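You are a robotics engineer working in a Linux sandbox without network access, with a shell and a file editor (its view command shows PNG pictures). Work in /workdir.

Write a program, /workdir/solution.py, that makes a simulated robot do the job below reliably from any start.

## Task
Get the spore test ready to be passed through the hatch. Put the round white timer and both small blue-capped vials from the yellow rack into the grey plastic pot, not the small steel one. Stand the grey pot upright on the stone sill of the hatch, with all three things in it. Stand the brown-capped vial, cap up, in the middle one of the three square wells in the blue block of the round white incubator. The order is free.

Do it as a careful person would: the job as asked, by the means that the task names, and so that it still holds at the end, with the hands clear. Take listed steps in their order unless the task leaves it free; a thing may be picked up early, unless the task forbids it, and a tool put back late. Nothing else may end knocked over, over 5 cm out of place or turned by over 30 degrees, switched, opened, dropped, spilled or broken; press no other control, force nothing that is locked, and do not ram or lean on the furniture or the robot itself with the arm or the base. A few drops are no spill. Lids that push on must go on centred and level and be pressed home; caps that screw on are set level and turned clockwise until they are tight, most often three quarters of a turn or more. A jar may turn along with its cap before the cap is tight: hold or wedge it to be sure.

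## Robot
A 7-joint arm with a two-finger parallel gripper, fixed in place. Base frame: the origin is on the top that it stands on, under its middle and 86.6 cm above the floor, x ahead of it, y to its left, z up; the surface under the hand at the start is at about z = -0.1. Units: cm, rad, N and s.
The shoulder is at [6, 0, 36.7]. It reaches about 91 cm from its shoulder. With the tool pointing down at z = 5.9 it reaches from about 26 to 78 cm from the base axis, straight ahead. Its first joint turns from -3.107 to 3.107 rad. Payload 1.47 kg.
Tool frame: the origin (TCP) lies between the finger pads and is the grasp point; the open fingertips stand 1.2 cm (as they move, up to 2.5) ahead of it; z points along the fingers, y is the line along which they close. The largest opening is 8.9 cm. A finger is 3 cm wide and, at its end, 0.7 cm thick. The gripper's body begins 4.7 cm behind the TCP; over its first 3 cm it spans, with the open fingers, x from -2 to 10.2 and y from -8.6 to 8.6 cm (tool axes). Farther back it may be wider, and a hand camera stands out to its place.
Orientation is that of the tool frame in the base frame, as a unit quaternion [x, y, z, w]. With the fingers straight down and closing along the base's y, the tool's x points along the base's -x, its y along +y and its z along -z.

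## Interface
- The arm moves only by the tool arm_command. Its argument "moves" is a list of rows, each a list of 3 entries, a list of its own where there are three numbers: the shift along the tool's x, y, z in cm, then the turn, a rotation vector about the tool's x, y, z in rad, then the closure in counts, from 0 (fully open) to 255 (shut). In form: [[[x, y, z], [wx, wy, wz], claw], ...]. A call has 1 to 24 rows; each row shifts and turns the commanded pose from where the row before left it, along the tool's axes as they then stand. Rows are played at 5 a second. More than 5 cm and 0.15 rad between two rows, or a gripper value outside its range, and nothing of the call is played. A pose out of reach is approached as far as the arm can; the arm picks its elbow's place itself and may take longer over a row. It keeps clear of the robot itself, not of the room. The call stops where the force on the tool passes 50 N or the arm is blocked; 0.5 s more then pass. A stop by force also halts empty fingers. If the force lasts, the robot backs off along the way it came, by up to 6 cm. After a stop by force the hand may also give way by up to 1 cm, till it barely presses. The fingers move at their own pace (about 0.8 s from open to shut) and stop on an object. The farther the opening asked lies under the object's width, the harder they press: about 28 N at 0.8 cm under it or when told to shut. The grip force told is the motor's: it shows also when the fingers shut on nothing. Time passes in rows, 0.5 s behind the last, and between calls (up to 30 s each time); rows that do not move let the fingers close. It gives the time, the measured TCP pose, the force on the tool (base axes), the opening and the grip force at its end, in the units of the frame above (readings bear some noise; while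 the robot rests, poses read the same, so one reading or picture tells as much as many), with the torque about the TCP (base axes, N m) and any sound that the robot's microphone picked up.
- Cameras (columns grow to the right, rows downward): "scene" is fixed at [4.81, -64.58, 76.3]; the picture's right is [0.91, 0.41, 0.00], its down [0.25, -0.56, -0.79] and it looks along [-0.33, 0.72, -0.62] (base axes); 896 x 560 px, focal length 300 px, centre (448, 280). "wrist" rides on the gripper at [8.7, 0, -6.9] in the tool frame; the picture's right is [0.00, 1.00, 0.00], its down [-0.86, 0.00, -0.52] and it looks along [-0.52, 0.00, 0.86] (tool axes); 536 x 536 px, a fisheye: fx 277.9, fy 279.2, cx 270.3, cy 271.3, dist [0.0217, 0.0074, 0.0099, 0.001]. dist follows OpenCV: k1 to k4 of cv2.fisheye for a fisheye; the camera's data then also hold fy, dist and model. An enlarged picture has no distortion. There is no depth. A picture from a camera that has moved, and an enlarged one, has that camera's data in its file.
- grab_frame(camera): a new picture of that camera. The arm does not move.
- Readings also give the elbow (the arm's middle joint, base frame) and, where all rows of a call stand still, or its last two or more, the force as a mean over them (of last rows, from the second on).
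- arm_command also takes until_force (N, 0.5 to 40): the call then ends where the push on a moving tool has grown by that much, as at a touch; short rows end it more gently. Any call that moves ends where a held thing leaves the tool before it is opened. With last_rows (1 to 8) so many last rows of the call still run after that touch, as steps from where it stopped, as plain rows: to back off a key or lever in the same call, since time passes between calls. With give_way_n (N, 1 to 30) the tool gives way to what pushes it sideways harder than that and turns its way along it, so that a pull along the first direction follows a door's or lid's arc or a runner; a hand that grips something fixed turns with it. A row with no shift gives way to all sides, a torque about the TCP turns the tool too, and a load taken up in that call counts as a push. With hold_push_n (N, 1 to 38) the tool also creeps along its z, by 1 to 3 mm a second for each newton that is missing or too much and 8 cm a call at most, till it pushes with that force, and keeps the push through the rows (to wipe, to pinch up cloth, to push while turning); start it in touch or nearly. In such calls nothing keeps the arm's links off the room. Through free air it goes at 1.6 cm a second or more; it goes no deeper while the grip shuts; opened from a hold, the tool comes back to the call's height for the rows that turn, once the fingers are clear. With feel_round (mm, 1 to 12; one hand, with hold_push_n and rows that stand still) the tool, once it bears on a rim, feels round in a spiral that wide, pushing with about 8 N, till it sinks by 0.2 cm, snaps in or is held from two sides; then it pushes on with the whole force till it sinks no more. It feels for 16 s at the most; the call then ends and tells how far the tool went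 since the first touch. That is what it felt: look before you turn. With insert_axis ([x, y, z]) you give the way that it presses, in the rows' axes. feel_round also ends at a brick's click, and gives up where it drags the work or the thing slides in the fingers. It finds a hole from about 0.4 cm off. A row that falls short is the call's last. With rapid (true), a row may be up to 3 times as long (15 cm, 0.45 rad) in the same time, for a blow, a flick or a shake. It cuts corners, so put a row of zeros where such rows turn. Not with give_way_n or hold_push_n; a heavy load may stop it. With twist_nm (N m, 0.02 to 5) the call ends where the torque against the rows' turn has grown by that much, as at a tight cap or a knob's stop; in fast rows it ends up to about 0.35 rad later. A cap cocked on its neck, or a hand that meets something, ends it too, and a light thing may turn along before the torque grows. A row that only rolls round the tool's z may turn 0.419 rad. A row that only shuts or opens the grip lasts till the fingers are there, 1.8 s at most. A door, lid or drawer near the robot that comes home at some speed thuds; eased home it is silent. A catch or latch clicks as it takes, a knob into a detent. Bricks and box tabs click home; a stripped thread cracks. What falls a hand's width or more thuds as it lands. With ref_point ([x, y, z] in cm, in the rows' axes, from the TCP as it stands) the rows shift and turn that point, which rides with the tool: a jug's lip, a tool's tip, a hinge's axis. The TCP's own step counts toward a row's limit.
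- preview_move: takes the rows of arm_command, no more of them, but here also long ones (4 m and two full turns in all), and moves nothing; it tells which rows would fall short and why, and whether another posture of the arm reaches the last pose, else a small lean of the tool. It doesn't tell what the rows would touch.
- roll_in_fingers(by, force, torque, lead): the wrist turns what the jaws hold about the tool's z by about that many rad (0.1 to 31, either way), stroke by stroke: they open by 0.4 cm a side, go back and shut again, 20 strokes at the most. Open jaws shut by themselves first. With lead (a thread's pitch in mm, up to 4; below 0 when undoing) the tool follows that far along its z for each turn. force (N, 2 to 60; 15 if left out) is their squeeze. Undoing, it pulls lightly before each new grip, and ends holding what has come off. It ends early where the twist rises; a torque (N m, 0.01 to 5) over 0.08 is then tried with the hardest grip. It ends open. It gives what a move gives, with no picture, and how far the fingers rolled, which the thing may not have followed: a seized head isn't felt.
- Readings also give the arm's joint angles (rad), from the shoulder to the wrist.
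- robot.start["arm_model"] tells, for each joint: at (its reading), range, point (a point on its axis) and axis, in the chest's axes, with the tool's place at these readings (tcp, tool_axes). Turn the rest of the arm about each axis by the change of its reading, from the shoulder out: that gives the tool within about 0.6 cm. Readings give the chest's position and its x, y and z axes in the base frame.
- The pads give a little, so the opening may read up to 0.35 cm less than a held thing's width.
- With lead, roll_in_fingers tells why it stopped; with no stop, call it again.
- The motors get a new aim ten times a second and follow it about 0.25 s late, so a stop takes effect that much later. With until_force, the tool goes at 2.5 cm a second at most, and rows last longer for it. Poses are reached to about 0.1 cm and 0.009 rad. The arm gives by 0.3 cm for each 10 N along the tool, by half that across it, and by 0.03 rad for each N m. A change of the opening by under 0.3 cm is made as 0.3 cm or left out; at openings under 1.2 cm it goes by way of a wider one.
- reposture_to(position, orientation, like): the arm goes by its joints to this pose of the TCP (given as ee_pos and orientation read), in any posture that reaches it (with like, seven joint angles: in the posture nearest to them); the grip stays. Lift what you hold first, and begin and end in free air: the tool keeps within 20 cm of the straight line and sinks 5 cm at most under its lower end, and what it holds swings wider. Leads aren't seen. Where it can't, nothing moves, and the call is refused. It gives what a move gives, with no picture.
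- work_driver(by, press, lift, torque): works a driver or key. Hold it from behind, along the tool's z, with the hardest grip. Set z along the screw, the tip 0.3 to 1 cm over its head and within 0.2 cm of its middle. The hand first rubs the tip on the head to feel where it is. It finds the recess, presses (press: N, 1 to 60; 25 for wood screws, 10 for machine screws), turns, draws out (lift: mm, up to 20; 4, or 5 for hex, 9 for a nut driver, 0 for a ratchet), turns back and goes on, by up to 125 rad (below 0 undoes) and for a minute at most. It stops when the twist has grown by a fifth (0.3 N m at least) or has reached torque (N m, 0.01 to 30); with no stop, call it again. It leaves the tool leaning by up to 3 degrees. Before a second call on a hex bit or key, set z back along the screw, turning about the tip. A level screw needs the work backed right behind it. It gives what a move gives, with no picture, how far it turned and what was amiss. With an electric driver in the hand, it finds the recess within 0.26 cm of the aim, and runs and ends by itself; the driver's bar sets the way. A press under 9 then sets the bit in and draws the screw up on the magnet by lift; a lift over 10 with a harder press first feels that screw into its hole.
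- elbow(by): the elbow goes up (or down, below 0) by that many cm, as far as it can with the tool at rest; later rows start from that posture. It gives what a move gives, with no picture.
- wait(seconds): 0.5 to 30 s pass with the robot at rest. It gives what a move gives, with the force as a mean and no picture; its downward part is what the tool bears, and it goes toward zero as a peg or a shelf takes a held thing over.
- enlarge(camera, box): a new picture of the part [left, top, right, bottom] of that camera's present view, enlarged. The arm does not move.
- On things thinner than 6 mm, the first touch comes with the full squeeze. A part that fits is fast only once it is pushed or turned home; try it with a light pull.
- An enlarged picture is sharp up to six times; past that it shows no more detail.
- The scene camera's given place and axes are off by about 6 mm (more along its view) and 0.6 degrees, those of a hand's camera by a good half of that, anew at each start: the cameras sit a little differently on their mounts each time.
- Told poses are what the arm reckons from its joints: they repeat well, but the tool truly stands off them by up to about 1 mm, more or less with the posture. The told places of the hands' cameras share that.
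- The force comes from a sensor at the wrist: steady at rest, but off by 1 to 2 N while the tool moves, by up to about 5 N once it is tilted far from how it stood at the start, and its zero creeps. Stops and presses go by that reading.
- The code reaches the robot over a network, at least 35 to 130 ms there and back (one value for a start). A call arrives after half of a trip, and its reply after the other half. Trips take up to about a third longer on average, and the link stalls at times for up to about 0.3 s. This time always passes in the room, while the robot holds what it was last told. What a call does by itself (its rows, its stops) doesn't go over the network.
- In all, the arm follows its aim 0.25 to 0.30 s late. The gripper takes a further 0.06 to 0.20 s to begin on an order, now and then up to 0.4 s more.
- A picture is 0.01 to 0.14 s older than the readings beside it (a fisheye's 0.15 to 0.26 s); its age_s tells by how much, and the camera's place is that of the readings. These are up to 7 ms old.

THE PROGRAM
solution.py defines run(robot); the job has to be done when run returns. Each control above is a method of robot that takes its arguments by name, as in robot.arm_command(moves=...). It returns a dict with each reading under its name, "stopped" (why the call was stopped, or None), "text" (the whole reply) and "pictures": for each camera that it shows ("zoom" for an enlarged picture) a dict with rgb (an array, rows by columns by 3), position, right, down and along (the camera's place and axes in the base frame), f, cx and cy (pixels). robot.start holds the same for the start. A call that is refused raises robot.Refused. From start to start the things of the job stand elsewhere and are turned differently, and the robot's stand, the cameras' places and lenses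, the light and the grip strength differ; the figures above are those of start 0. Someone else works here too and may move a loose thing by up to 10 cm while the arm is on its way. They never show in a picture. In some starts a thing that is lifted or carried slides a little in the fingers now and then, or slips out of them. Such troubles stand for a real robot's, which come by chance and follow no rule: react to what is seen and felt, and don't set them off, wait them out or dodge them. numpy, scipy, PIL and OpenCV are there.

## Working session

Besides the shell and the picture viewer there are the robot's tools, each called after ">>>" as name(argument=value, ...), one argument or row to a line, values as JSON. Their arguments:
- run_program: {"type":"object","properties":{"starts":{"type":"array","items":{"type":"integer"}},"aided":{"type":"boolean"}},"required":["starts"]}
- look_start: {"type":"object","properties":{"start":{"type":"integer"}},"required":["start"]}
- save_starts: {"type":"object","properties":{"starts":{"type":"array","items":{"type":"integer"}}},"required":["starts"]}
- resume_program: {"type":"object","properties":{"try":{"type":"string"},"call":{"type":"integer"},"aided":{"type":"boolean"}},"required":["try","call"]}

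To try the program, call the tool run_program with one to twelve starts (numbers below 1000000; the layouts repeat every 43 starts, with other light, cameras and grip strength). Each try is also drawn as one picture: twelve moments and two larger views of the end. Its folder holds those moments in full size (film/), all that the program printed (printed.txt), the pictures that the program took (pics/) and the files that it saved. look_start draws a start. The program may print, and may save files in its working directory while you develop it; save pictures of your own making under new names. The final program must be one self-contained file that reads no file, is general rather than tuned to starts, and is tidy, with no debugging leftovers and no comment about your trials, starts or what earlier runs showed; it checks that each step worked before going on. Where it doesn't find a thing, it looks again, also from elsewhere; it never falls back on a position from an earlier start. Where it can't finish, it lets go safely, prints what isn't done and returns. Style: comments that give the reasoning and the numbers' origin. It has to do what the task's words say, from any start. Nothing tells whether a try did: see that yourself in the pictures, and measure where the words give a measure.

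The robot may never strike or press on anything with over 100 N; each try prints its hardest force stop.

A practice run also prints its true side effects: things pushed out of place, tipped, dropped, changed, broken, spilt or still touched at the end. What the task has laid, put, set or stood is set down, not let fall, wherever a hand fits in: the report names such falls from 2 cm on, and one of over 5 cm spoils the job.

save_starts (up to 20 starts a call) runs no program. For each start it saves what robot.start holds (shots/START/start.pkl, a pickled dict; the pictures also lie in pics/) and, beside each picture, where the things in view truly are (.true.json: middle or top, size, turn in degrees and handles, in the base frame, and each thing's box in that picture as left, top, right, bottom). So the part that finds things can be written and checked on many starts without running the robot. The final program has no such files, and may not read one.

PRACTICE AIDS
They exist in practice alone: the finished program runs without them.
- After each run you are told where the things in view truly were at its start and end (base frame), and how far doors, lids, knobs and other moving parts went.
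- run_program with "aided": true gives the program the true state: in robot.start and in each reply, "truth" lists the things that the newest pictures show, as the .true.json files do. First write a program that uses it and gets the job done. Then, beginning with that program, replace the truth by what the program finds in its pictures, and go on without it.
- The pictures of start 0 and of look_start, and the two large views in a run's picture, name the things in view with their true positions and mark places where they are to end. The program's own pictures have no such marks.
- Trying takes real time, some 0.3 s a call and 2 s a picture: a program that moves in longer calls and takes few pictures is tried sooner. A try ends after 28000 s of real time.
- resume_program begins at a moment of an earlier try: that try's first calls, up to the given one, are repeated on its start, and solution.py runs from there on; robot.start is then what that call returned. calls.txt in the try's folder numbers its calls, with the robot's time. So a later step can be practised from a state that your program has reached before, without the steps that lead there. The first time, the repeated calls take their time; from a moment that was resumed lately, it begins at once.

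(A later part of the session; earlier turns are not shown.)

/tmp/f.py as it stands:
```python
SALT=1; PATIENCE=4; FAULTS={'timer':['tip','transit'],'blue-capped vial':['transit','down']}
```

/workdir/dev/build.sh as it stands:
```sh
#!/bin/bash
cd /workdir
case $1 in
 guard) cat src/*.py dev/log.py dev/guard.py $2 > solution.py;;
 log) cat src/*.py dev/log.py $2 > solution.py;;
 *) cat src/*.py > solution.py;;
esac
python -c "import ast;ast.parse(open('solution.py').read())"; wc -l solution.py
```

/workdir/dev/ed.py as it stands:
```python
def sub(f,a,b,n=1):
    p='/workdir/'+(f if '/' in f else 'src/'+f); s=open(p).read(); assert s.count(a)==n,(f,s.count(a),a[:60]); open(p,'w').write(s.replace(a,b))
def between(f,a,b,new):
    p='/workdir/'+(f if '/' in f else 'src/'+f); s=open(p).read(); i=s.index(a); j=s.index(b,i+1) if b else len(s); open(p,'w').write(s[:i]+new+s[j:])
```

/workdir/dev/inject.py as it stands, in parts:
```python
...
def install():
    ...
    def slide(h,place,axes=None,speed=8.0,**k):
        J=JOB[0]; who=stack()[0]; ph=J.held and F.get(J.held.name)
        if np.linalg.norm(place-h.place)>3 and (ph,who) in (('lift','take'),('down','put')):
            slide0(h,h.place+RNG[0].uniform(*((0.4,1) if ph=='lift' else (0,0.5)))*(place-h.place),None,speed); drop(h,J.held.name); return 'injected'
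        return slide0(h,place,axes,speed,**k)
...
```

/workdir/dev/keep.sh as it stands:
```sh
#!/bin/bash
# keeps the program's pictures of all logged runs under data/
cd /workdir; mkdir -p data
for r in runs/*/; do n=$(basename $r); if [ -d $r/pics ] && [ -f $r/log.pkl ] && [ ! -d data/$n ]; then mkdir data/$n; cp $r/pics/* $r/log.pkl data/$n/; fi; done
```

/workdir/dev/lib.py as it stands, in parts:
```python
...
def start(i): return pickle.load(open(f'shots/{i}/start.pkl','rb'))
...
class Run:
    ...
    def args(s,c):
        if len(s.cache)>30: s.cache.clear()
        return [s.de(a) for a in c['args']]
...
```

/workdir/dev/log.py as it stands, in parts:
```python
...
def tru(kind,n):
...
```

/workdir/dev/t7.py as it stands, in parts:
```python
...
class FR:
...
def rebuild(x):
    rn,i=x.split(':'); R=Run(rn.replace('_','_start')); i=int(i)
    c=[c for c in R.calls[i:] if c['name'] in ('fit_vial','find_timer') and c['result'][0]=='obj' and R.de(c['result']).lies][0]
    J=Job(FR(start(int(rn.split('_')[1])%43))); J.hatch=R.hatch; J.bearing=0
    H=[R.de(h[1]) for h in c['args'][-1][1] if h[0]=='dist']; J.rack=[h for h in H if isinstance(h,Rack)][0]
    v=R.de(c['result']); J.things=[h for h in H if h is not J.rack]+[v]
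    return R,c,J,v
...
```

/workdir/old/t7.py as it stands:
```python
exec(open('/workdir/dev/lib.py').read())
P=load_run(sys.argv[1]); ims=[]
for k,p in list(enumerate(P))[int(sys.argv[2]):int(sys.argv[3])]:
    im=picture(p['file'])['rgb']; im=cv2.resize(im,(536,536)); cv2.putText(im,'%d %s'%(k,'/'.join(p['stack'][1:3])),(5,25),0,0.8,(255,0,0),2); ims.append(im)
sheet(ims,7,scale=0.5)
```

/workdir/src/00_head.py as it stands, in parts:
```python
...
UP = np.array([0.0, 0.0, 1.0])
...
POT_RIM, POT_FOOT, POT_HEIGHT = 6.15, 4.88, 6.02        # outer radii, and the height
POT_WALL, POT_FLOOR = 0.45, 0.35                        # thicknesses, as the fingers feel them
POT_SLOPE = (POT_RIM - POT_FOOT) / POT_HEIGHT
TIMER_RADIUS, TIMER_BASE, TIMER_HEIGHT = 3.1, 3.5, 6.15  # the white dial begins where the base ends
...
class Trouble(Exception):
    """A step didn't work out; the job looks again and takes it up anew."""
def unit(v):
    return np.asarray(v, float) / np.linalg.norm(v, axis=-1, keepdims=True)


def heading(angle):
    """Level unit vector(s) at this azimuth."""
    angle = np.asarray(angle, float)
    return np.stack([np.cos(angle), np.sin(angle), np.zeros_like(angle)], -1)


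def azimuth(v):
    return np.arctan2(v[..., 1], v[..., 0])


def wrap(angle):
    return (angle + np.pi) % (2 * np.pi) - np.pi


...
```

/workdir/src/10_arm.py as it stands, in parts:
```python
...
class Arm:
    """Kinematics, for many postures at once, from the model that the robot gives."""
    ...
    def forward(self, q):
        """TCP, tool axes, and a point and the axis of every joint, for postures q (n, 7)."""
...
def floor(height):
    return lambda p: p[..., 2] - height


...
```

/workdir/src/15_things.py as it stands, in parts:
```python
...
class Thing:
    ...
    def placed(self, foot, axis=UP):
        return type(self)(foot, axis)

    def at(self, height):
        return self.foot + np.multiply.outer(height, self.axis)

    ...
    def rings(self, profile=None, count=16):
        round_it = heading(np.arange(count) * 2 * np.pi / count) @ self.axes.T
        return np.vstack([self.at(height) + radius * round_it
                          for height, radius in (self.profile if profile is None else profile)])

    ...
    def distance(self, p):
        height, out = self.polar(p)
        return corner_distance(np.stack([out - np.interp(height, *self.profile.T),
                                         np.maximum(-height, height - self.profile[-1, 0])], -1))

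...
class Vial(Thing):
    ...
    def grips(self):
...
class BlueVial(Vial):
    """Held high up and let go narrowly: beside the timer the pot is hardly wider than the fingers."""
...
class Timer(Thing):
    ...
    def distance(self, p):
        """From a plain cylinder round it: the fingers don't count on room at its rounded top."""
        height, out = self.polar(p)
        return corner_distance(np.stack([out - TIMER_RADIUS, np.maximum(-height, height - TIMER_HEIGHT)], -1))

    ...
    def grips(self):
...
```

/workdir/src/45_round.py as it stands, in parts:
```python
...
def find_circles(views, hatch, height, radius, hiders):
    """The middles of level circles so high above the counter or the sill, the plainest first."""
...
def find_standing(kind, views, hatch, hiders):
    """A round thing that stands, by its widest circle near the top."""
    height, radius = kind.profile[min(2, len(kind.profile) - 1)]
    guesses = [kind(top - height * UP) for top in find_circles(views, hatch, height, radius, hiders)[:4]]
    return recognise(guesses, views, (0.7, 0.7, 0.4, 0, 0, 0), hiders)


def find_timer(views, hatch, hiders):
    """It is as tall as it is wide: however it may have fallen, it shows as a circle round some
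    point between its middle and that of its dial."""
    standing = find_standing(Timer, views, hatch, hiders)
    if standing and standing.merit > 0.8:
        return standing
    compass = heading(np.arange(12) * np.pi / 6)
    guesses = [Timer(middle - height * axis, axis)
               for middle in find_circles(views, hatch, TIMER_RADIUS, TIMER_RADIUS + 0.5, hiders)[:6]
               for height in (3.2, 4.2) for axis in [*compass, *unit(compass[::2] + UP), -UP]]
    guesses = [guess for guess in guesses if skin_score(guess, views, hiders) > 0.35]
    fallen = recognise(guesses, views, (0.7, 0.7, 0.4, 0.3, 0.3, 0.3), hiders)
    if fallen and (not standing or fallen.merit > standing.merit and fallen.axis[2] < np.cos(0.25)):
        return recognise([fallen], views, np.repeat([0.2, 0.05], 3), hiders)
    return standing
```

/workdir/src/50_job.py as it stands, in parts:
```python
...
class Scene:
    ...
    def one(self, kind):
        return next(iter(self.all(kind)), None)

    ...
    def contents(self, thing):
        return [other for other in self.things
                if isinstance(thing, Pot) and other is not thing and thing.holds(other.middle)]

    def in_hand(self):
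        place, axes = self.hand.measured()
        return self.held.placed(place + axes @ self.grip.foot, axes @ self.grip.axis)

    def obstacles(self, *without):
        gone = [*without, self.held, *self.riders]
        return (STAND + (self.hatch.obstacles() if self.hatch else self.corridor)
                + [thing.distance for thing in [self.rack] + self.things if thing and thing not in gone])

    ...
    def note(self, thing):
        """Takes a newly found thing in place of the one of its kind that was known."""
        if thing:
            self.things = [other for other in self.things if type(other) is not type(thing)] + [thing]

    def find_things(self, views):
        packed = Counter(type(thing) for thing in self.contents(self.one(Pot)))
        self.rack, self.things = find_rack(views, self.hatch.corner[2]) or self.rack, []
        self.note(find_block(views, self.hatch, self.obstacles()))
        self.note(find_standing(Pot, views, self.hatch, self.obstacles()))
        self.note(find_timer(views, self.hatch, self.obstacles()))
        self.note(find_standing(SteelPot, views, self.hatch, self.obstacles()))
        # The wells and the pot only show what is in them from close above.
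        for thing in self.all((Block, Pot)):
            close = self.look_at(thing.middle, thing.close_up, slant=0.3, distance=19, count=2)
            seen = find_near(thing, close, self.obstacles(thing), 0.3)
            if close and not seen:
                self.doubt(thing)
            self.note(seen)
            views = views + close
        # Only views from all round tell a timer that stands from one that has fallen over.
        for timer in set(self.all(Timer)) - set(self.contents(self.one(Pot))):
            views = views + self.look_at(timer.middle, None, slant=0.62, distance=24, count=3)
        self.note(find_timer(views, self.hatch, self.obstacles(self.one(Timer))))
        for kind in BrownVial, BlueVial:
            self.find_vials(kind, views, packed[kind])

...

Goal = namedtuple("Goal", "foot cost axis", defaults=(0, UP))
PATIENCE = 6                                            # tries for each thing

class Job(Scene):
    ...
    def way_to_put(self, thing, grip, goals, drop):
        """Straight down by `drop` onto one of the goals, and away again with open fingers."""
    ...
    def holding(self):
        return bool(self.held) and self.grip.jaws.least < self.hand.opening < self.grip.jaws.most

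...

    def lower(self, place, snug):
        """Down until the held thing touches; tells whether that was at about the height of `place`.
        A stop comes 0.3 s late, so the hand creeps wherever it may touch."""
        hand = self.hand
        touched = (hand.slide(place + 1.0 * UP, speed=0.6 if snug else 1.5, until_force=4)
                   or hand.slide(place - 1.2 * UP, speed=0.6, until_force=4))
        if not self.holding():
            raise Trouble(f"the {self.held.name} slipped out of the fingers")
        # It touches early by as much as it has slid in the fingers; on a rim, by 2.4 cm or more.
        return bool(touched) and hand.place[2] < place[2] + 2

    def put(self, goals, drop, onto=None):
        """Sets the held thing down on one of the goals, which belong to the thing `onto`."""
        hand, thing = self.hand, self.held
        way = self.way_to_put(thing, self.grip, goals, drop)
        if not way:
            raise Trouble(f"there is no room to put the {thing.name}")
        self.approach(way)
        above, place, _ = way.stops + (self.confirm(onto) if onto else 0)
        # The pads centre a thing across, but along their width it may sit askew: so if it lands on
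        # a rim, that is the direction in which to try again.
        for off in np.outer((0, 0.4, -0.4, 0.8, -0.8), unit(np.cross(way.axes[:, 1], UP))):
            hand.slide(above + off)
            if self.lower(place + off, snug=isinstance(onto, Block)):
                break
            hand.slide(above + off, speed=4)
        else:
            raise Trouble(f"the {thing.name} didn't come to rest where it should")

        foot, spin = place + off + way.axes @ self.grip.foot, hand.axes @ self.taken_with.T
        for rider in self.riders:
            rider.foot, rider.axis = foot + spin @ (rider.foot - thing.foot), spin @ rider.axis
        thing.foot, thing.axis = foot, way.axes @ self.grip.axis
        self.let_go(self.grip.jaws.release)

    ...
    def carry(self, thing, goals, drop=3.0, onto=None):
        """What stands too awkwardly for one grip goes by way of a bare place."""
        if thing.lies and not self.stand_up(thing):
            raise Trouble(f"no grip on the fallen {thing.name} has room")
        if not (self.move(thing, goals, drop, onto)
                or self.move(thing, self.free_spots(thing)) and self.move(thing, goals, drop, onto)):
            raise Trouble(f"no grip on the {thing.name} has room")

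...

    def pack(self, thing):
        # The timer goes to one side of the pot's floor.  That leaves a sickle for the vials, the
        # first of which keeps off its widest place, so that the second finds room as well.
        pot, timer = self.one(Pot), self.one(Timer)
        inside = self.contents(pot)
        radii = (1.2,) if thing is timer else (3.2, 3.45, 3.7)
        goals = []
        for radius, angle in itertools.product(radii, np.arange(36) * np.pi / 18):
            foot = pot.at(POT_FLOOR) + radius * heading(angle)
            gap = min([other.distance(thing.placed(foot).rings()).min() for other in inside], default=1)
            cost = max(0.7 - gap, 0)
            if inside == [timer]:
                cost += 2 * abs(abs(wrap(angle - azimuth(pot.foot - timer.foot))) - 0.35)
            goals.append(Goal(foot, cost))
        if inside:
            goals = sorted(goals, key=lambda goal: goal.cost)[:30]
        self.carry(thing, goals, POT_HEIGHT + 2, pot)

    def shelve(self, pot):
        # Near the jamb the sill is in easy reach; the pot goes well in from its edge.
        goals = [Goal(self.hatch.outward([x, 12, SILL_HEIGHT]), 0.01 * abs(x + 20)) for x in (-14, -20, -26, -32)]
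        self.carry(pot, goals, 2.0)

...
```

View /workdir/dev/m2.png

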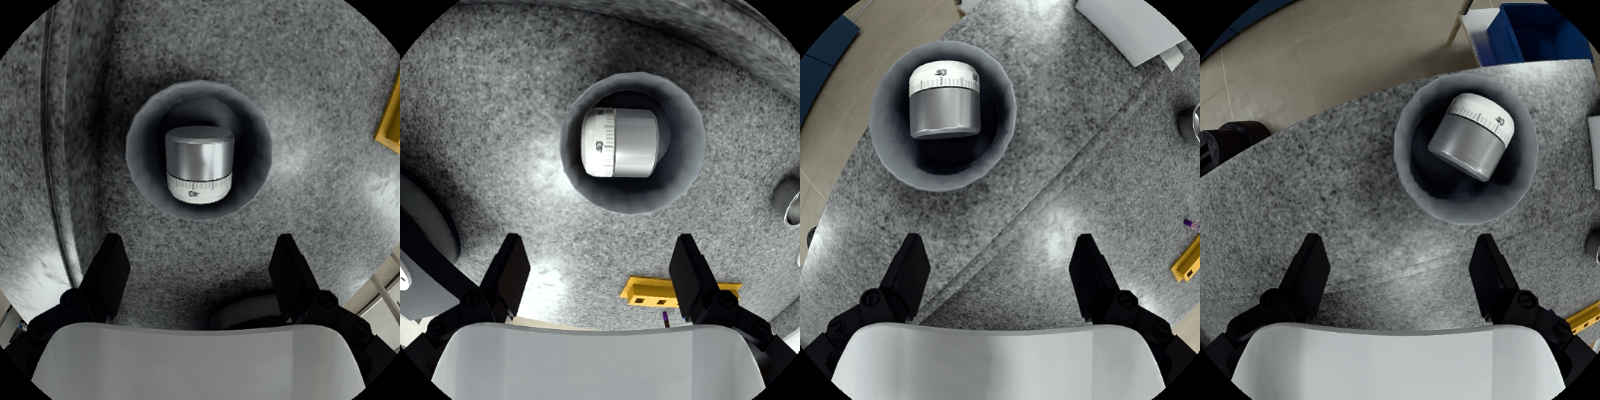

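```bash
cd /workdir && python - <<'E'
import sys; sys.path.insert(0,'dev')
from ed import *
between('45_round.py','def find_timer(','    guesses = [guess for guess in guesses if skin','''def find_timer(views, hatch, hiders, pot=None):
    """It is as tall as it is wide: however it may have fallen, it shows as a circle round some
    point between its middle and that of its dial.  The pot may hide too much of that circle."""
    standing = find_standing(Timer, views, hatch, hiders)
    if standing and standing.merit > 0.8:
        return standing
    middles = find_circles(views, hatch, TIMER_RADIUS, TIMER_RADIUS + 0.5, hiders)[:6]
    if pot:
        middles += list(pot.rings([(POT_FLOOR + TIMER_RADIUS, 1.2)], 4))
    compass = heading(np.arange(12) * np.pi / 6)
    guesses = [Timer(middle - height * axis, axis) for middle in middles
               for height in (3.2, 4.2) for axis in [*compass, *unit(compass[::2] + UP), -UP]]
''')
sub('50_job.py',"self.note(find_timer(views, self.hatch, self.obstacles(self.one(Timer))))","self.note(find_timer(views, self.hatch, self.obstacles(self.one(Timer)), self.one(Pot)))")
sub('50_job.py','''Goal = namedtuple("Goal", "foot cost axis", defaults=(0, UP))
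''','''# Where a thing is to be let go, what speaks against that, and whether it rests on something there.
Goal = namedtuple("Goal", "foot cost axis rests", defaults=(0, UP, True))
''')
between('50_job.py','    def lower(self','    def put(self','''    def lower(self, place, rests, snug):
        """Down until the held thing touches, or only to `place` if it won't rest there; tells whether
        it got to about that height.  A stop comes 0.3 s late, so the hand creeps wherever it may touch."""
        hand = self.hand
        touched = (hand.slide(place + 1.0 * UP, speed=0.6 if snug else 1.5, until_force=4)
                   or hand.slide(place - 1.2 * UP if rests else place, speed=0.6, until_force=4))
        if not self.holding():
            raise Trouble(f"the {self.held.name} slipped out of the fingers")
        # It touches early by as much as it has slid in the fingers; on a rim, by 2.4 cm or more.
        return (touched or not rests) and hand.place[2] < place[2] + 2

''')
sub('50_job.py',"self.lower(place + off, snug=","self.lower(place + off, goals[0].rests, snug=")
between('50_job.py','    def pack(self','    def shelve(self','''    def places_in(self, pot, thing, short):
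        """Goals that end `short` of the pot's floor.  The timer goes to one side.  That leaves a sickle
        for the vials, the first of which keeps off its widest place, so that the second finds room too."""
        timer, inside, goals = self.one(Timer), self.contents(pot), []
        radii = (1.2,) if thing is timer else (3.2, 3.45, 3.7)
        for radius, angle in itertools.product(radii, np.arange(36) * np.pi / 18):
            foot = pot.at(POT_FLOOR + short) + (radius + POT_SLOPE * short) * heading(angle)
            gap = min([other.distance(thing.placed(foot).rings()).min() for other in inside], default=1)
            cost = max(0.7 - gap, 0)
            if inside == [timer] and not timer.lies:
                cost += 2 * abs(abs(wrap(angle - azimuth(pot.foot - timer.foot))) - 0.35)
            goals.append(Goal(foot, cost, rests=not short))
        return sorted(goals, key=lambda goal: goal.cost)[:30] if inside else goals

    def pack(self, thing):
        """Beside a timer that has slipped into the pot's middle, the fingers don't fit in far enough
        to stand a vial on the floor.  They then let go of it from as low as they can."""
        pot, drop = self.one(Pot), POT_HEIGHT + 2
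        for short in 0, 0.6, 1.2, 1.9, 3.0:
            goals = self.places_in(pot, thing, short)
            if any(self.way_to_put(thing, grip, goals, drop) for grip in thing.placed(thing.foot).grips()):
                return self.carry(thing, goals, drop, pot)
        raise Trouble(f"there is no room for the {thing.name} in the pot")

''')
sub('dev/inject.py',"        if np.linalg.norm(place-h.place)>3 and","""        if ph=='inpot' and who=='lower':
            slide0(h,h.place+(J.one(Pot).foot-J.in_hand().foot)*[1,1,0]+RNG[0].choice([0.2,3.2,3.8,4.4])*heading(RNG[0].uniform(0,6.3))); drop(h,J.held.name); return 'injected'
        if np.linalg.norm(place-h.place)>3 and""")
E
cat dev/t8.py | head -30
```

```text
__name__='x'; exec(open('/workdir/dev/t7.py').read())
rng=np.random.default_rng(int(sys.argv[1])); kind=globals()[sys.argv[3]]; N=Counter(); t0=time.time()
for x in ['024_6:60','024_11:60','024_14:60','024_18:20'][int(sys.argv[1])::2]:
    R,c,J,v=rebuild(x); base=[t for t in J.things[:-1] if not isinstance(t,(kind,Vial))]; r=kind.profile[:,1].max(); L=kind.profile[-1,0]
    for k in range(30):
        J.things=list(base); O=J.obstacles(); O=O[:5]+O[6:]
        while True:
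            a=heading(rng.uniform(0,7)); p=J.hatch.outward([rng.uniform(-35,30),rng.uniform(-52,-6),r-0.05]); v=kind(p-L/2*a,a)
            if tightness(v.rings(),0,1,O)>0 and not J.one(Pot).holds(p): break
        roll=np.cross(a,UP)*0.1
        for _ in range(rng.integers(0,150)):
            w=kind(v.foot+roll,a)
            if tightness(w.rings([(h,r) for h in np.linspace(0,L,6)]),0,1,O)<0 or J.hatch.inward(w.middle)[1]<-58: break
            v=w
        J.things.append(v); near=int(np.argmin([d(v.rings()).min() for d in O])); nm=type(getattr(O[near],'__self__',near)).__name__; nm=near if nm=='int' else nm
        res='direct' if J.is_bare(v.middle[None],v)[0] and J.choose_grip(v,J.free_spots(v),3.0) else 'aside' if J.choose_grip(v,J.free_spots(v,True),3.0) else 'FAIL'
        N[res]+=1
        if res=='FAIL': print(x,nm,'gap %.1f'%O[near](v.rings()).min(),J.hatch.inward(v.middle),a@J.hatch.axes,'reach %.0f'%np.hypot(v.middle[0]-6,v.middle[1]))
print(N,time.time()-t0)
```

```bash
cd /workdir && cat > /tmp/v.py <<'E'
__name__='x'; exec(open('/workdir/dev/t7.py').read())
if sys.argv[1]=='0':
    R=Run('029_start90')
    for k in (41,109,194,245,249,259):
        c=R.calls[k]; views,hatch,hiders=R.args(c); t=tru(c['truth'],Timer,'kitchen timer'); t0=time.time()
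        pot=[h.__self__ for h in hiders if isinstance(getattr(h,'__self__',0),Pot)][0]
        r=find_timer(views,hatch,hiders,pot); print(k,r and (r.middle-t.middle,r.axis-t.axis,round(r.merit,2)),'%.1fs'%(time.time()-t0))
else:
    R,c,J,v=rebuild('024_6:60'); rng=np.random.default_rng(1); base=[t for t in J.things if not isinstance(t,(Timer,Vial))]; pot=J.one(Pot)
    def carry(thing,goals,drop,onto):
        best=max(((w.merit-g.cost,w,g) for g in thing.grips() for w in [J.way_to_put(thing,g,goals,drop)] if w),key=lambda x:x[0])
        goal=goals[best[1].index//24]; thing.foot=goal.foot
        return 'short %.1f gap %.2f'%(goal.foot[2]-pot.at(POT_FLOOR)[2],min(o.distance(thing.rings([(h,0.5) for h in np.arange(0,5.6,0.5)])).min() for o in J.contents(pot) if o is not thing))
    J.carry=carry
    for k in range(12):
        a=[UP,heading(rng.uniform(0,7)),unit(heading(rng.uniform(0,7))+1.5*UP)][k%3]; off=rng.uniform(0,1.3)
        t=Timer(pot.foot+off*heading(rng.uniform(0,7))-3.07*a,a); t.foot[2]+=pot.at(POT_FLOOR)[2]-t.rings()[:,2].min()
        vs=[BlueVial(J.rack.middle+[0,0,-2.4]),BlueVial(J.rack.middle+[0,0,-2.4])]; J.things=base+[t]+vs; out=[]
        for v in vs:
            try: out.append(J.pack(v))
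            except Trouble as e: out.append('FAIL')
        print(a,'off %.1f'%off,out)
E
(OMP_NUM_THREADS=1 python /tmp/v.py 0 > /tmp/a.txt 2>&1 &  OMP_NUM_THREADS=1 python /tmp/v.py 1; wait); cat /tmp/a.txt
```

```text
41 (array([-0.25,  0.05,  0.12]), array([ 0.01,  0.01, -0.  ]), np.float64(0.84)) 14.6s
109 (array([-0.31, -0.04,  0.21]), array([-0.  , -0.  ,  0.01]), np.float64(0.84)) 15.4s
194 (array([-0.27,  0.  ,  0.12]), array([ 0.  ,  0.01, -0.  ]), np.float64(0.86)) 16.9s
245 (array([-0.08, -0.08,  0.01]), array([-0.  ,  0.02,  0.  ]), np.float64(0.83)) 11.7s
249 (array([0.05, 0.  , 0.02]), array([-0.,  0., -0.]), np.float64(0.88)) 22.5s
259 (array([ 0.06, -0.02, -0.01]), array([-0.  ,  0.01,  0.01]), np.float64(0.88)) 40.6sTraceback (most recent call last):
  File "/tmp/v.py", line 9, in <module>
    R,c,J,v=rebuild('024_6:60'); rng=np.random.default_rng(1); base=[t for t in J.things if not isinstance(t,(Timer,Vial))]; pot=J.one(Pot)
            ~~~~~~~^^^^^^^^^^^^
  File "<string>", line 7, in rebuild
  File "src/50_job.py", line 228, in __init__
    self.failures = Trouble, robot.Refused
                             ^^^^^^^^^^^^^
AttributeError: 'FR' object has no attribute 'Refused'
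```

```bash
cd /workdir && grep -n "class FR" -A2 dev/t7.py | cut -c1-150; sed -i "s/^if sys.argv\[1\]=='0':/FR.Refused=KeyError\nif sys.argv[1]=='0':/" /tmp/v.py; OMP_NUM_THREADS=1 python /tmp/v.py 1
```

```text
2:class FR:
3-    def __init__(s,st): s.start=st
4-def rebuild(x):
[0. 0. 1.] off 0.2 ['short 0.6 gap 0.41', 'short 0.6 gap 0.30']
[-0.57  0.82  0.  ] off 1.1 ['short 0.0 gap 0.77', 'short 0.0 gap 0.17']
[0.54 0.11 0.83] off 1.0 ['short 0.6 gap 0.18', 'short 0.6 gap 0.47']
[0. 0. 1.] off 0.4 ['short 0.6 gap 0.58', 'short 0.6 gap 0.44']
[0.59 0.81 0.  ] off 0.3 ['short 0.0 gap 0.31', 'short 0.0 gap -0.10']
[-0.21  0.51  0.83] off 0.6 ['short 1.2 gap -0.56', 'short 0.6 gap -0.05']
[0. 0. 1.] off 0.7 ['short 0.6 gap 0.65', 'short 0.6 gap 0.60']
[0.43 0.9  0.  ] off 0.7 ['short 0.6 gap 0.63', 'short 0.6 gap 0.42']
[ 0.37 -0.42  0.83] off 0.8 ['short 0.6 gap 0.43', 'short 0.6 gap 0.40']
[0. 0. 1.] off 0.6 ['short 0.6 gap 0.81', 'short 0.6 gap 0.35']
[-0.22 -0.98  0.  ] off 0.8 ['short 0.6 gap 0.69', 'short 0.6 gap 0.55']
[-0.51 -0.23  0.83] off 0.7 ['short 1.2 gap -0.42', 'short 0.6 gap 0.55']
```

```bash
cd /workdir && python - <<'E'
import sys; sys.path.insert(0,'dev')
from ed import *
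sub('50_job.py',"""            gap = min([other.distance(thing.placed(foot).rings()).min() for other in inside], default=1)
            cost = max(0.7 - gap, 0)
""","""            gaps = {other: other.distance(thing.placed(foot).rings()).min() for other in inside}
            if gaps.get(timer, 1) < 0.1:                # a vial gives way, the timer doesn't
                continue
            cost = max(0.7 - min(gaps.values(), default=1), 0)
""")
E
OMP_NUM_THREADS=1 python /tmp/v.py 1 | cut -d' ' -f3- | grep -o "\['.*"; cat dev/t6.py; cat /tmp/s.py
```

```text
['short 0.6 gap 0.41', 'short 0.6 gap 0.30']
['short 0.0 gap 0.77', 'short 0.0 gap -0.10']
['short 0.6 gap 0.18', 'short 0.6 gap 0.47']
['short 0.6 gap 0.58', 'short 0.6 gap 0.44']
['short 0.0 gap 0.31', 'short 0.0 gap -0.10']
['short 0.6 gap 0.67', 'short 0.6 gap -0.33']
['short 0.6 gap 0.65', 'short 0.6 gap 0.60']
['short 0.6 gap 0.63', 'short 0.6 gap 0.42']
['short 0.6 gap 0.43', 'short 0.6 gap 0.40']
['short 0.6 gap 0.81', 'short 0.6 gap 0.35']
['short 0.6 gap 0.69', 'short 0.6 gap 0.55']
['short 0.6 gap 0.52', 'short 0.6 gap -0.24']
exec(open('/workdir/dev/lib.py').read())
first=sys.argv[3] if len(sys.argv)>3 else ''
for d in share():
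    if os.path.basename(d)<first: continue
    R=Run(d)
    for i,c in enumerate(R.calls[:120]):
        if c['name']=='find_timer' or c['name']=='find_standing' and c['args'][0][1]=='Timer':
            a=R.args(c)[-3:]; t0=time.time(); r=find_timer(*a); t=nearest(c['truth'],Timer,0*UP)[1] or R.de(c['result']); two=c['stack'][0]=='find_things' and R.calls[i-1]['name']!='find_standing'
            if r is None or np.linalg.norm(r.middle-t.middle)>(0.4 if two else 2) or (two and r.axis@t.axis<0.99): print('#',R.name,i,len(a[0]),'true',t.axis,*((r.middle-t.middle,r.axis,np.array(r.q)) if r else [None]))
            elif two: print('lying' if r.lies else 'sill' if r.foot[2]>5 else 'stand',*r.q,time.time()-t0)
import numpy as np,collections
np.set_printoptions(precision=2,suppress=True)
D=collections.defaultdict(list)
for l in open('/tmp/o.txt'):
    w=l.split()
    try: x=list(map(float,w[1:])); D[w[0]].append(x)
    except: print(l.rstrip()[:190])
for k,v in sorted(D.items()):
    v=np.array(v); print(k,len(v),*[np.percentile(c,[0,5,50,95,100]) for c in v.T])
```

```bash
cd /workdir && python - <<'E'
import sys; sys.path.insert(0,'dev')
from ed import *
sub('50_job.py',"""            gaps = {other: other.distance(thing.placed(foot).rings()).min() for other in inside}
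            if gaps.get(timer, 1) < 0.1:                # a vial gives way, the timer doesn't
                continue
            cost = max(0.7 - min(gaps.values(), default=1), 0)
""","""            gap = min([other.distance(thing.placed(foot).rings()).min() for other in inside], default=1)
            cost = max(0.7 - gap, 0)
""")
sub('50_job.py',"""            goals.append(Goal(foot, cost, rests=not short))
""","""            if gap > 0.1:
                goals.append(Goal(foot, cost, rests=not short))
""")
sub('dev/t6.py',"a=R.args(c)[-3:]; t0","a=R.args(c); a=a[1:] if c['name']=='find_standing' else a[:3]\n            if R.calls[i-1]['name']=='find_standing': continue\n            a+=[h.__self__ for h in a[2] if isinstance(getattr(h,'__self__',0),Pot)][:1]; t0")
sub('dev/t6.py',"np.array(r.q)","r.merit")
sub('dev/t6.py',"*r.q","r.merit")
sub('dev/t7.py',"class FR:\n","class FR:\n    Refused=KeyError\n")
E
OMP_NUM_THREADS=1 python /tmp/v.py 1 | grep -o "\['.*" | tr '\n' ' '; timeout 560 dev/par.sh dev/t6.py 021 > /tmp/o.txt 2>&1; python /tmp/s.py
```

```text
['short 0.6 gap 0.41', 'short 0.6 gap 0.30'] ['short 0.0 gap 0.77', 'short 0.6 gap 0.84'] ['short 0.6 gap 0.18', 'short 0.6 gap 0.47'] ['short 0.6 gap 0.58', 'short 0.6 gap 0.44'] ['short 0.0 gap 0.31', 'short 0.6 gap 0.40'] ['short 0.6 gap 0.67', 'short 0.6 gap -0.33'] ['short 0.6 gap 0.65', 'short 0.6 gap 0.60'] ['short 0.6 gap 0.63', 'short 0.6 gap 0.42'] ['short 0.6 gap 0.43', 'short 0.6 gap 0.40'] ['short 0.6 gap 0.81', 'short 0.6 gap 0.35'] ['short 0.6 gap 0.69', 'short 0.6 gap 0.55'] ['short 0.6 gap 0.52', 'short 0.6 gap -0.24'] # 021_66 43 10 true [0. 0. 1.] [ 0.42  0.72 -0.12] [ 0.87 -0.49  0.02] 0.8908335518994206
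# 021_66 58 10 true [0. 0. 1.] [ 0.4   0.78 -0.12] [ 0.87 -0.48  0.02] 0.8961466263068261
# 021_66 73 10 true [0. 0. 1.] [ 0.42  0.67 -0.13] [ 0.88 -0.48  0.02] 0.8897761406284047
# 021_66 88 10 true [0. 0. 1.] [ 0.42  0.73 -0.18] [ 0.87 -0.49  0.03] 0.8874908343771575
# 021_66 103 10 true [0. 0. 1.] [ 0.42  0.77 -0.13] [ 0.87 -0.49  0.01] 0.8882951575758338
lying 19 [0.8  0.81 0.87 0.95 0.96] [23.27 23.41 26.49 33.51 45.03]
sill 34 [0.89 0.96 1.01 1.05 1.07] [0.74 0.76 0.89 1.02 1.06]
stand 123 [0.86 0.89 0.93 1.03 1.04] [0.84 0.89 1.15 1.38 1.53]
```

```bash
cd /workdir && python - <<'E'
import sys; sys.path.insert(0,'dev')
from ed import *
sub('50_job.py',"""            gap = min([other.distance(thing.placed(foot).rings()).min() for other in inside], default=1)
""","""            axis = foot + np.outer(np.linspace(0, height, 8), UP)
            gap = min([other.distance(axis).min() - half_width for other in inside], default=1)
""")
sub('50_job.py',"""        radii = (1.2,) if thing is timer else (3.2, 3.45, 3.7)
""","""        height, half_width = thing.profile.max(0)
        radii = (1.2,) if thing is timer else (3.2, 3.45, 3.7)      # the floor's own is 4.5
""")
E
OMP_NUM_THREADS=1 python /tmp/v.py 1 | grep -o "\['.*" | tr '\n' ' '
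echo "SALT=2; PATIENCE=4; FAULTS={'timer':['inpot']}" > /tmp/f.py; dev/build.sh log "/tmp/f.py dev/inject.py"
```

```text
['short 0.6 gap 0.41', 'short 0.6 gap 0.30'] ['short 0.0 gap 0.77', 'short 0.6 gap 0.84'] ['short 0.6 gap 0.18', 'short 0.6 gap 0.34'] ['short 0.6 gap 0.58', 'short 0.6 gap 0.44'] ['short 0.0 gap 0.31', 'short 0.6 gap 0.40'] ['short 0.6 gap 0.67', 'short 1.2 gap 0.26'] ['short 0.6 gap 0.65', 'short 0.6 gap 0.60'] ['short 0.6 gap 0.63', 'short 0.6 gap 0.42'] ['short 0.6 gap 0.43', 'short 0.6 gap 0.82'] ['short 0.6 gap 0.81', 'short 0.6 gap 0.35'] ['short 0.6 gap 0.69', 'short 0.6 gap 0.58'] ['short 0.6 gap 0.77', 'short 1.2 gap 0.26'] 1852 solution.py
```

>>> run_program(
  starts=[4,7,12,20,25,31],
  aided=true,
)

```text
start 4: the program ran to its end; ended at 822 s after 449 calls; force stops 0; side effects: kitchen timer was let fall 5 cm into its place; picture: runs/030_start4/film.png
truly, at the start (base frame, cm): kitchen timer middle [28.0, -13.0, 0.8], turned 117.0 degrees; drip pot middle [48.0, -13.2, 2.1], turned -18.0 degrees; blue-capped control spore vial middle [35.5, -38.0, 2.5], turned -43.0 degrees; blue-capped processed spore vial middle [38.6, -40.9, 2.5], turned -43.0 degrees; hatch sill top [38.7, 27.8, 6.9], turned -43.0 degrees; brown-capped processed spore vial middle [32.5, -35.1, 2.5], turned -43.0 degrees; incubator middle well top [69.8, -48.4, 3.1], turned -43.0 degrees; vial rack middle [37.1, -39.4, 0.6], turned -43.0 degrees; dial middle [28.0, -13.0, 3.9], turned to 0.0 degrees (shut 0.0, open 355.0)
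truly, at the end (base frame, cm): kitchen timer middle [53.9, 11.5, 10.4], turned 127.0 degrees; drip pot middle [54.9, 11.7, 9.9], turned -7.0 degrees; hatch sill top [38.7, 27.8, 6.9], turned -43.0 degrees; brown-capped processed spore vial middle [69.7, -48.5, 5.9], turned -10.0 degrees; incubator middle well top [69.8, -48.4, 3.1], turned -43.0 degrees; vial rack middle [37.1, -39.4, 0.6], turned -43.0 degrees; gallipot middle [58.6, -26.8, 1.3], turned -43.0 degrees
truly, parts that move: dial turns from 0 (shut) to 355 (open) degrees: 0 at the start, 0 to 0.7 on the way, 0.6 at the end; sealer jaw turns from 0 (shut) to 36 (open) degrees: 36 at the start, 36 to 36 on the way, 36 at the end
faults {'timer': 'inpot'}
   ! drip pot moved 1.4 t=207.0 call 119 [49.4, -13.0, 2.1] 0
   [reposture_to] call 119 t=207.0 the held thing left the tool; the commanded pose i [0.2, 0.4, 0.6] []
Looking again: a move didn't get there (the held thing left the tool; the commanded pose is now the measured one).
  MISS find_tim  kitchen timer 24 none
   [reposture_to] call 209 t=386.1 the held thing left the tool; the commanded pose i [0.3, 0.1, 0.4] []
Looking again: a move didn't get there (the held thing left the tool; the commanded pose is now the measured one).
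  MISS find_tim  kitchen timer 40 none
  MISS find_nea take blue-capped co 56 [ 0.69  0.94 -0.05]
  MISS find_tim  kitchen timer 71 none
brown 1.16 dz-0.06; timer 6.21 dz8.03; blue- 1.21 R208 dz12.48; blue- 1.21 R299 dz0.51; blue- 5.59 dz0.00; blue- 1.16 dz-0.01; blue- 1.24 dz0.62; grey  0.27 dz-0.21; end t 821.5 calls 447 pics 98 cpu 197

start 7: the program ran to its end; ended at 586 s after 318 calls; force stops 0; side effects: kitchen timer was let fall 5 cm into its place; picture: runs/030_start7/film.png
truly, at the start (base frame, cm): kitchen timer middle [13.3, -21.6, 1.3], turned 53.0 degrees; drip pot middle [37.5, 13.6, 2.6], turned 156.0 degrees; blue-capped control spore vial middle [52.7, -9.7, 3.0], turned 2.0 degrees; blue-capped processed spore vial middle [56.9, -9.5, 3.0], turned 2.0 degrees; hatch sill top [7.8, 38.6, 7.4], turned 2.0 degrees; brown-capped processed spore vial middle [48.5, -9.9, 3.0], turned 2.0 degrees; incubator middle well top [84.1, 7.6, 3.6], turned 2.0 degrees; vial rack middle [54.8, -9.6, 1.1], turned 2.0 degrees; hatch right bolt middle [47.4, 28.9, 56.8], slid to 0.0 (shut 0.0, open 4.0); gallipot middle [60.8, 14.7, 1.8], turned 2.0 degrees
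truly, at the end (base frame, cm): kitchen timer middle [30.3, 38.8, 10.9], turned 55.0 degrees; drip pot middle [30.3, 39.2, 10.4], turned 143.0 degrees; blue-capped control spore vial middle [31.2, 35.9, 10.6], turned 142.0 degrees; blue-capped processed spore vial middle [33.2, 37.5, 10.6], turned 174.0 degrees; hatch sill top [7.8, 38.6, 7.4], turned 2.0 degrees; brown-capped processed spore vial middle [83.9, 7.4, 6.4], turned 22.0 degrees; incubator middle well top [84.1, 7.6, 3.6], turned 2.0 degrees; vial rack middle [54.8, -9.6, 1.1], turned 2.0 degrees; gallipot middle [60.8, 14.7, 1.8], turned 2.0 degrees
truly, parts that move: hatch right bolt slides from 0 (shut) to 40 (open) mm: 0 at the start, 0 to 0 on the way, 0 at the end; dial turns from 0 (shut) to 355 (open) degrees: 0 at the start, 0 to 1 on the way, 0.9 at the end; sealer jaw turns from 0 (shut) to 36 (open) degrees: 36 at the start, 36 to 36 on the way, 36 at the end
faults {'timer': 'inpot'}
INJECT timer inpot at [42.83 13.09 12.15] call 122
Looking again: the timer slipped out of the fingers.
  MISS find_nea move blue-capped co 43 [ 0.12 -0.11  0.42]
  MISS find_tim  kitchen timer 50 none
brown 1.15 dz0.28; timer 6.19 dz8.20; blue- 1.15 R210 dz0.06; blue- 1.15 R234 dz0.15; grey  0.89 dz-0.04; end t 586.1 calls 316 pics 72 cpu 143

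start 12: the program ran to its end; ended at 731 s after 403 calls; force stops 0; side effects: timer was dropped, not set down; kitchen timer was let fall 6 cm into its place; picture: runs/030_start12/film.png
truly, at the start (base frame, cm): kitchen timer middle [26.0, -38.4, 1.4], turned 159.0 degrees; drip pot middle [43.0, -20.7, 2.7], turned -68.0 degrees; blue-capped control spore vial middle [37.9, -37.9, 3.0], turned -43.0 degrees; blue-capped processed spore vial middle [41.0, -40.8, 3.0], turned -43.0 degrees; hatch sill top [40.7, 27.9, 7.4], turned -43.0 degrees; brown-capped processed spore vial middle [34.8, -35.1, 3.0], turned -43.0 degrees; incubator middle well top [72.3, -48.2, 3.6], turned -43.0 degrees; dial middle [26.0, -38.4, 4.4], turned to 0.0 degrees (shut 0.0, open 355.0); vial rack middle [39.4, -39.4, 1.1], turned -43.0 degrees
truly, at the end (base frame, cm): kitchen timer middle [55.9, 11.9, 10.9], turned 152.0 degrees; drip pot middle [57.1, 12.3, 10.5], turned -82.0 degrees; hatch sill top [40.7, 27.9, 7.4], turned -43.0 degrees; brown-capped processed spore vial middle [72.1, -48.1, 6.4], turned -7.0 degrees; incubator middle well top [72.3, -48.2, 3.6], turned -43.0 degrees; vial rack middle [39.4, -39.4, 1.1], turned -43.0 degrees; gallipot middle [60.9, -26.6, 1.9], turned -43.0 degrees
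truly, parts that move: dial turns from 0 (shut) to 355 (open) degrees: 0 at the start, 0 to 0.1 on the way, 0 at the end; sealer jaw turns from 0 (shut) to 36 (open) degrees: 36 at the start, 36 to 36 on the way, 36 at the end
faults {'timer': 'inpot'}
   [arm_command] call 114 t=203.2 stopped in row 6: the held thing left the tool; th [-0.2, -0.5, 0.2] []
Looking again: lifting the timer failed (stopped in row 6: the held thing left the tool; the commanded pose is now the measured one).
INJECT timer inpot at [ 45.57 -23.85  12.16] call 217
   ! drip pot moved 2.0 t=370.4 call 218 [42.8, -18.7, 2.7] 0
Looking again: the timer slipped out of the fingers.
  MISS find_tim  kitchen timer 66 none
brown 1.25 dz-0.13; dz6.61; timer 6.15 dz8.28; blue- 1.25 dz0.14; blue- 1.25 dz0.82; grey  0.28 dz0.34; end t 731.5 calls 403 pics 96 cpu 175

start 20: the program ran to its end; ended at 761 s after 394 calls; force stops 0; side effects: timer was dropped, not set down; kitchen timer was let fall 5 cm into its place; picture: runs/030_start20/film.png
truly, at the start (base frame, cm): kitchen timer middle [13.3, -24.9, 1.4], turned 25.0 degrees; drip pot middle [33.9, -0.8, 2.7], turned 70.0 degrees; blue-capped control spore vial middle [34.7, -38.0, 3.1], turned -46.0 degrees; blue-capped processed spore vial middle [37.6, -41.0, 3.1], turned -46.0 degrees; hatch sill top [41.2, 27.6, 7.5], turned -46.0 degrees; brown-capped processed spore vial middle [31.8, -34.9, 3.1], turned -46.0 degrees; incubator middle well top [68.4, -50.1, 3.7], turned -46.0 degrees; dial middle [13.3, -24.9, 4.4], turned to 0.0 degrees (shut 0.0, open 355.0); vial rack middle [36.1, -39.5, 1.2], turned -46.0 degrees
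truly, at the end (base frame, cm): kitchen timer middle [58.4, 11.3, 11.0], turned 94.0 degrees; drip pot middle [56.3, 10.9, 10.5], turned 119.0 degrees; blue-capped control spore vial middle [53.5, 12.2, 8.4], turned -22.0 degrees; blue-capped processed spore vial middle [57.1, 7.2, 10.7], turned -78.0 degrees; hatch sill top [41.2, 27.6, 7.5], turned -46.0 degrees; brown-capped processed spore vial middle [68.5, -50.2, 6.5], turned 162.0 degrees; incubator middle well top [68.4, -50.1, 3.7], turned -46.0 degrees; vial rack middle [36.1, -39.5, 1.2], turned -46.0 degrees; gallipot middle [58.3, -28.0, 1.9], turned -46.0 degrees
truly, parts that move: dial turns from 0 (shut) to 355 (open) degrees: 0 at the start, 0 to 1 on the way, 0.5 at the end; sealer jaw turns from 0 (shut) to 36 (open) degrees: 36 at the start, 36 to 36 on the way, 36 at the end
faults {'timer': 'inpot'}
   ! kitchen timer moved 7.8 t=201.1 call 108 [9.9, -17.9, 1.4] 0
Looking again: the timer isn't where it was.
INJECT timer inpot at [38.55 -3.44 12.18] call 209
   ! drip pot moved 2.0 t=376.2 call 210 [35.1, -2.4, 2.7] 0
Looking again: the timer slipped out of the fingers.
  MISS find_tim  kitchen timer 41 none
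  MISS find_tim  kitchen timer 66 none
brown 1.18 dz-0.14; timer 6.12 dz8.26; blue- 1.25 dz0.04; blue- 1.22 R314 dz0.30; grey  0.76 dz-0.14; end t 761.1 calls 393 pics 96 cpu 178

start 25: the program ran to its end; ended at 737 s after 384 calls; force stops 0; side effects: timer was dropped, not set down; kitchen timer was let fall 6 cm into its place; picture: runs/030_start25/film.png
truly, at the start (base frame, cm): kitchen timer middle [25.3, -5.1, 1.4], turned -153.0 degrees; drip pot middle [44.5, -2.8, 2.7], turned -59.0 degrees; blue-capped control spore vial middle [43.3, -35.1, 3.1], turned -42.0 degrees; blue-capped processed spore vial middle [46.4, -37.9, 3.1], turned -42.0 degrees; hatch sill top [44.8, 30.8, 7.5], turned -42.0 degrees; brown-capped processed spore vial middle [40.1, -32.3, 3.1], turned -42.0 degrees; incubator middle well top [77.8, -44.7, 3.7], turned -42.0 degrees; vial rack middle [44.8, -36.5, 1.2], turned -42.0 degrees
truly, at the end (base frame, cm): kitchen timer middle [61.4, 16.4, 11.0], turned -140.0 degrees; drip pot middle [61.2, 15.0, 10.5], turned -37.0 degrees; hatch sill top [44.8, 30.8, 7.5], turned -42.0 degrees; brown-capped processed spore vial middle [77.8, -44.7, 6.5], turned -27.0 degrees; incubator middle well top [77.8, -44.7, 3.7], turned -42.0 degrees; vial rack middle [44.8, -36.5, 1.2], turned -42.0 degrees; gallipot middle [66.1, -23.3, 1.9], turned -42.0 degrees
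truly, parts that move: dial turns from 0 (shut) to 355 (open) degrees: 0 at the start, 0 to 1 on the way, 0.9 at the end; sealer jaw turns from 0 (shut) to 36 (open) degrees: 36 at the start, 36 to 36 on the way, 36 at the end
faults {'timer': 'inpot'}
INJECT timer inpot at [43.33  0.1  12.28] call 127
   ! drip pot moved 2.2 t=222.8 call 128 [43.4, -0.9, 2.7] 0
Looking again: the timer slipped out of the fingers.
  MISS find_tim  kitchen timer 25 [-0.06  1.08 -0.36]
  MISS find_tim  kitchen timer 29 [ 0.89 -2.11 -0.47]
  MISS find_nea move blue-capped co 39 none
Looking again: the blue-capped vial isn't where it was.
  MISS find_tim  kitchen timer 43 [-0.08  1.19 -0.38]
  MISS find_tim  kitchen timer 47 [ 1.09 -2.44 -0.28]
   ! kitchen timer moved 1.2 t=610.2 call 324 [43.5, 0.1, 3.3] 91
  MISS find_tim  kitchen timer 63 [-0.61 -2.77 -0.07]
brown 1.25 dz-0.05; timer 6.14 dz8.23; blue- 1.25 dz1.96; blue- 1.25 dz1.57; grey  0.29 dz-0.14; end t 737.2 calls 384 pics 88 cpu 205

start 31: the program ran to its end; ended at 548 s after 304 calls; force stops 0; side effects: timer was dropped, not set down; kitchen timer was let fall 7 cm into its place; picture: runs/030_start31/film.png
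truly, at the start (base frame, cm): kitchen timer middle [11.9, -18.7, 1.7], turned -80.0 degrees; drip pot middle [28.7, 9.5, 3.0], turned 20.0 degrees; blue-capped control spore vial middle [48.4, -4.2, 3.4], turned 2.0 degrees; blue-capped processed spore vial middle [52.6, -4.1, 3.4], turned 2.0 degrees; hatch sill top [4.0, 44.4, 7.8], turned 2.0 degrees; brown-capped processed spore vial middle [44.2, -4.3, 3.4], turned 2.0 degrees; incubator middle well top [80.0, 12.8, 4.0], turned 2.0 degrees; hatch right bolt middle [43.5, 34.4, 57.3], slid to 0.0 (shut 0.0, open 4.0); gallipot middle [56.7, 20.1, 2.2], turned 2.0 degrees
truly, at the end (base frame, cm): drip pot middle [25.9, 44.2, 10.8], turned -51.0 degrees; blue-capped control spore vial middle [25.2, 40.6, 11.0], turned 175.0 degrees; blue-capped processed spore vial middle [23.3, 41.3, 11.0], turned -113.0 degrees; brown-capped processed spore vial middle [79.9, 12.7, 6.8], turned 17.0 degrees; incubator middle well top [80.0, 12.8, 4.0], turned 2.0 degrees; vial rack middle [50.5, -4.2, 1.5], turned 2.0 degrees; gallipot middle [56.7, 20.1, 2.2], turned 2.0 degrees
truly, parts that move: hatch right bolt slides from 0 (shut) to 40 (open) mm: 0 at the start, 0 to 0 on the way, 0 at the end; dial turns from 0 (shut) to 355 (open) degrees: 0 at the start, 0 to 0.4 on the way, 0 at the end; sealer jaw turns from 0 (shut) to 36 (open) degrees: 36 at the start, 36 to 36 on the way, 36 at the end
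faults {'timer': 'inpot'}
  MISS find_tim  kitchen timer 4 [-1.06 -0.84  0.12]
INJECT timer inpot at [29.51 10.19 12.58] call 122
Looking again: the timer slipped out of the fingers.
  MISS find_tim  kitchen timer 50 none
brown 1.25 dz-0.29; timer 6.16 dz8.10; blue- 1.21 dz0.05; blue- 1.25 dz0.22; grey  0.82 dz-0.06; end t 548.0 calls 304 pics 72 cpu 108
```

```bash
cd /workdir && dev/keep.sh; cat > /tmp/v.py <<'E'
exec(open('/workdir/dev/lib.py').read())
arm=Arm(start(4))
for r,n in (('030_start4',119),('029_start90',121),('030_start4',209),('021_start66',187),('023_start6',215)):
    R=Run(r); M={m['n']:m for m in R.moves if 'ee_pos' in m}; print(r)
    for k in range(n-3,n+1): m=M[k]; print('  ',k,m['name'],m['ee_pos'],m['opening'],m['ft_force'],m['clock'])
    a,b=np.array(M[n-1]['joint angles']),np.array(M[n]['args']['like']); p=arm.forward(a+np.linspace(0,1,6)[:,None]*(b-a))[0]
    print('   goal',p[-1],'z on the way',p[:,2],'dq',b-a)
print([m['refused'][:110] for m in Run('030_start4').moves if 'refused' in m])
E
OMP_NUM_THREADS=1 python /tmp/v.py
```

```text
030_start4
   116 arm_command [28.94, -13.62, 3.51] 6.21 [0.4, 0.0, 0.3] 201.9
   117 arm_command [28.92, -13.64, 4.08] 6.21 [0.2, -0.1, -1.3] 202.9
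   118 arm_command [28.92, -13.59, 10.07] 6.21 [0.2, 0.2, -1.8] 204.9
   119 reposture_to [47.89, -13.17, 11.52] 2.01 [0.2, 0.4, 0.6] 207.0
   goal [ 47.81 -13.2   11.52] z on the way [10.06 10.5  10.87 11.16 11.38 11.52] dq [ 0.18  0.37  0.03 -0.62  0.05  0.25  0.17]
029_start90
   118 arm_command [28.95, -13.65, 3.47] 6.19 [-0.3, -0.2, 0.3] 194.4
   119 arm_command [28.95, -13.64, 4.03] 6.19 [-0.1, 0.2, -1.9] 195.2
   120 arm_command [28.96, -13.58, 10.09] 6.19 [-0.1, 0.4, -1.9] 197.1
   121 reposture_to [47.26, -13.21, 11.55] 1.48 [-0.1, 0.3, 0.6] 199.0
   goal [ 47.83 -13.11  11.52] z on the way [10.07 10.52 10.89 11.17 11.38 11.52] dq [ 0.17  0.37  0.05 -0.62  0.06  0.25  0.17]
030_start4
   206 arm_command [35.71, -38.79, 7.05] 1.21 [0.3, -0.3, 0.4] 378.3
   207 arm_command [35.74, -38.89, 13.08] 1.21 [-0.3, -0.2, -0.1] 380.1
   208 reposture_to [37.86, -35.97, 17.09] 1.21 [0.4, 0.0, 0.6] 383.2
   209 reposture_to [45.1, -28.53, 16.85] 0.48 [0.3, 0.1, 0.4] 386.1
   goal [ 45.25 -28.3   16.86] z on the way [17.11 17.1  17.11 17.1  17.03 16.86] dq [ 0.28 -0.18  0.01  0.36 -0.56 -0.36  1.75]
021_start66
   184 arm_command [24.33, -24.26, 3.52] 6.16 [0.3, 0.4, -0.3] 298.3
   185 arm_command [24.32, -24.25, 4.01] 6.16 [-0.5, 0.4, -1.9] 299.3
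   186 arm_command [24.35, -24.33, 10.12] 6.16 [0.0, 0.6, -1.9] 301.9
   187 reposture_to [36.3, -15.93, 11.42] 1.32 [-1.2, 0.4, -0.5] 304.2
   goal [ 36.96 -15.3   11.48] z on the way [10.08 10.33 10.6  10.87 11.17 11.48] dq [ 0.35  0.01  0.07 -0.07  0.21 -0.02  0.58]
023_start6
   212 arm_command [14.85, -22.36, 3.76] 6.17 [0.0, 0.4, 0.5] 360.0
   213 arm_command [14.92, -22.39, 4.32] 6.17 [0.0, 0.2, -1.4] 360.7
   214 arm_command [14.92, -22.31, 10.38] 6.17 [0.2, 0.2, -1.6] 362.5
   215 reposture_to [21.39, -20.45, 10.8] 1.33 [0.0, -0.3, 0.2] 364.1
   goal [34.7  -6.52 11.99] z on the way [10.32 10.64 10.97 11.3  11.64 11.99] dq [ 1.    0.08 -0.01 -0.18 -0.11  0.1  -0.21]
['it found no way there; nothing moved', 'it found no way there; nothing moved']
```

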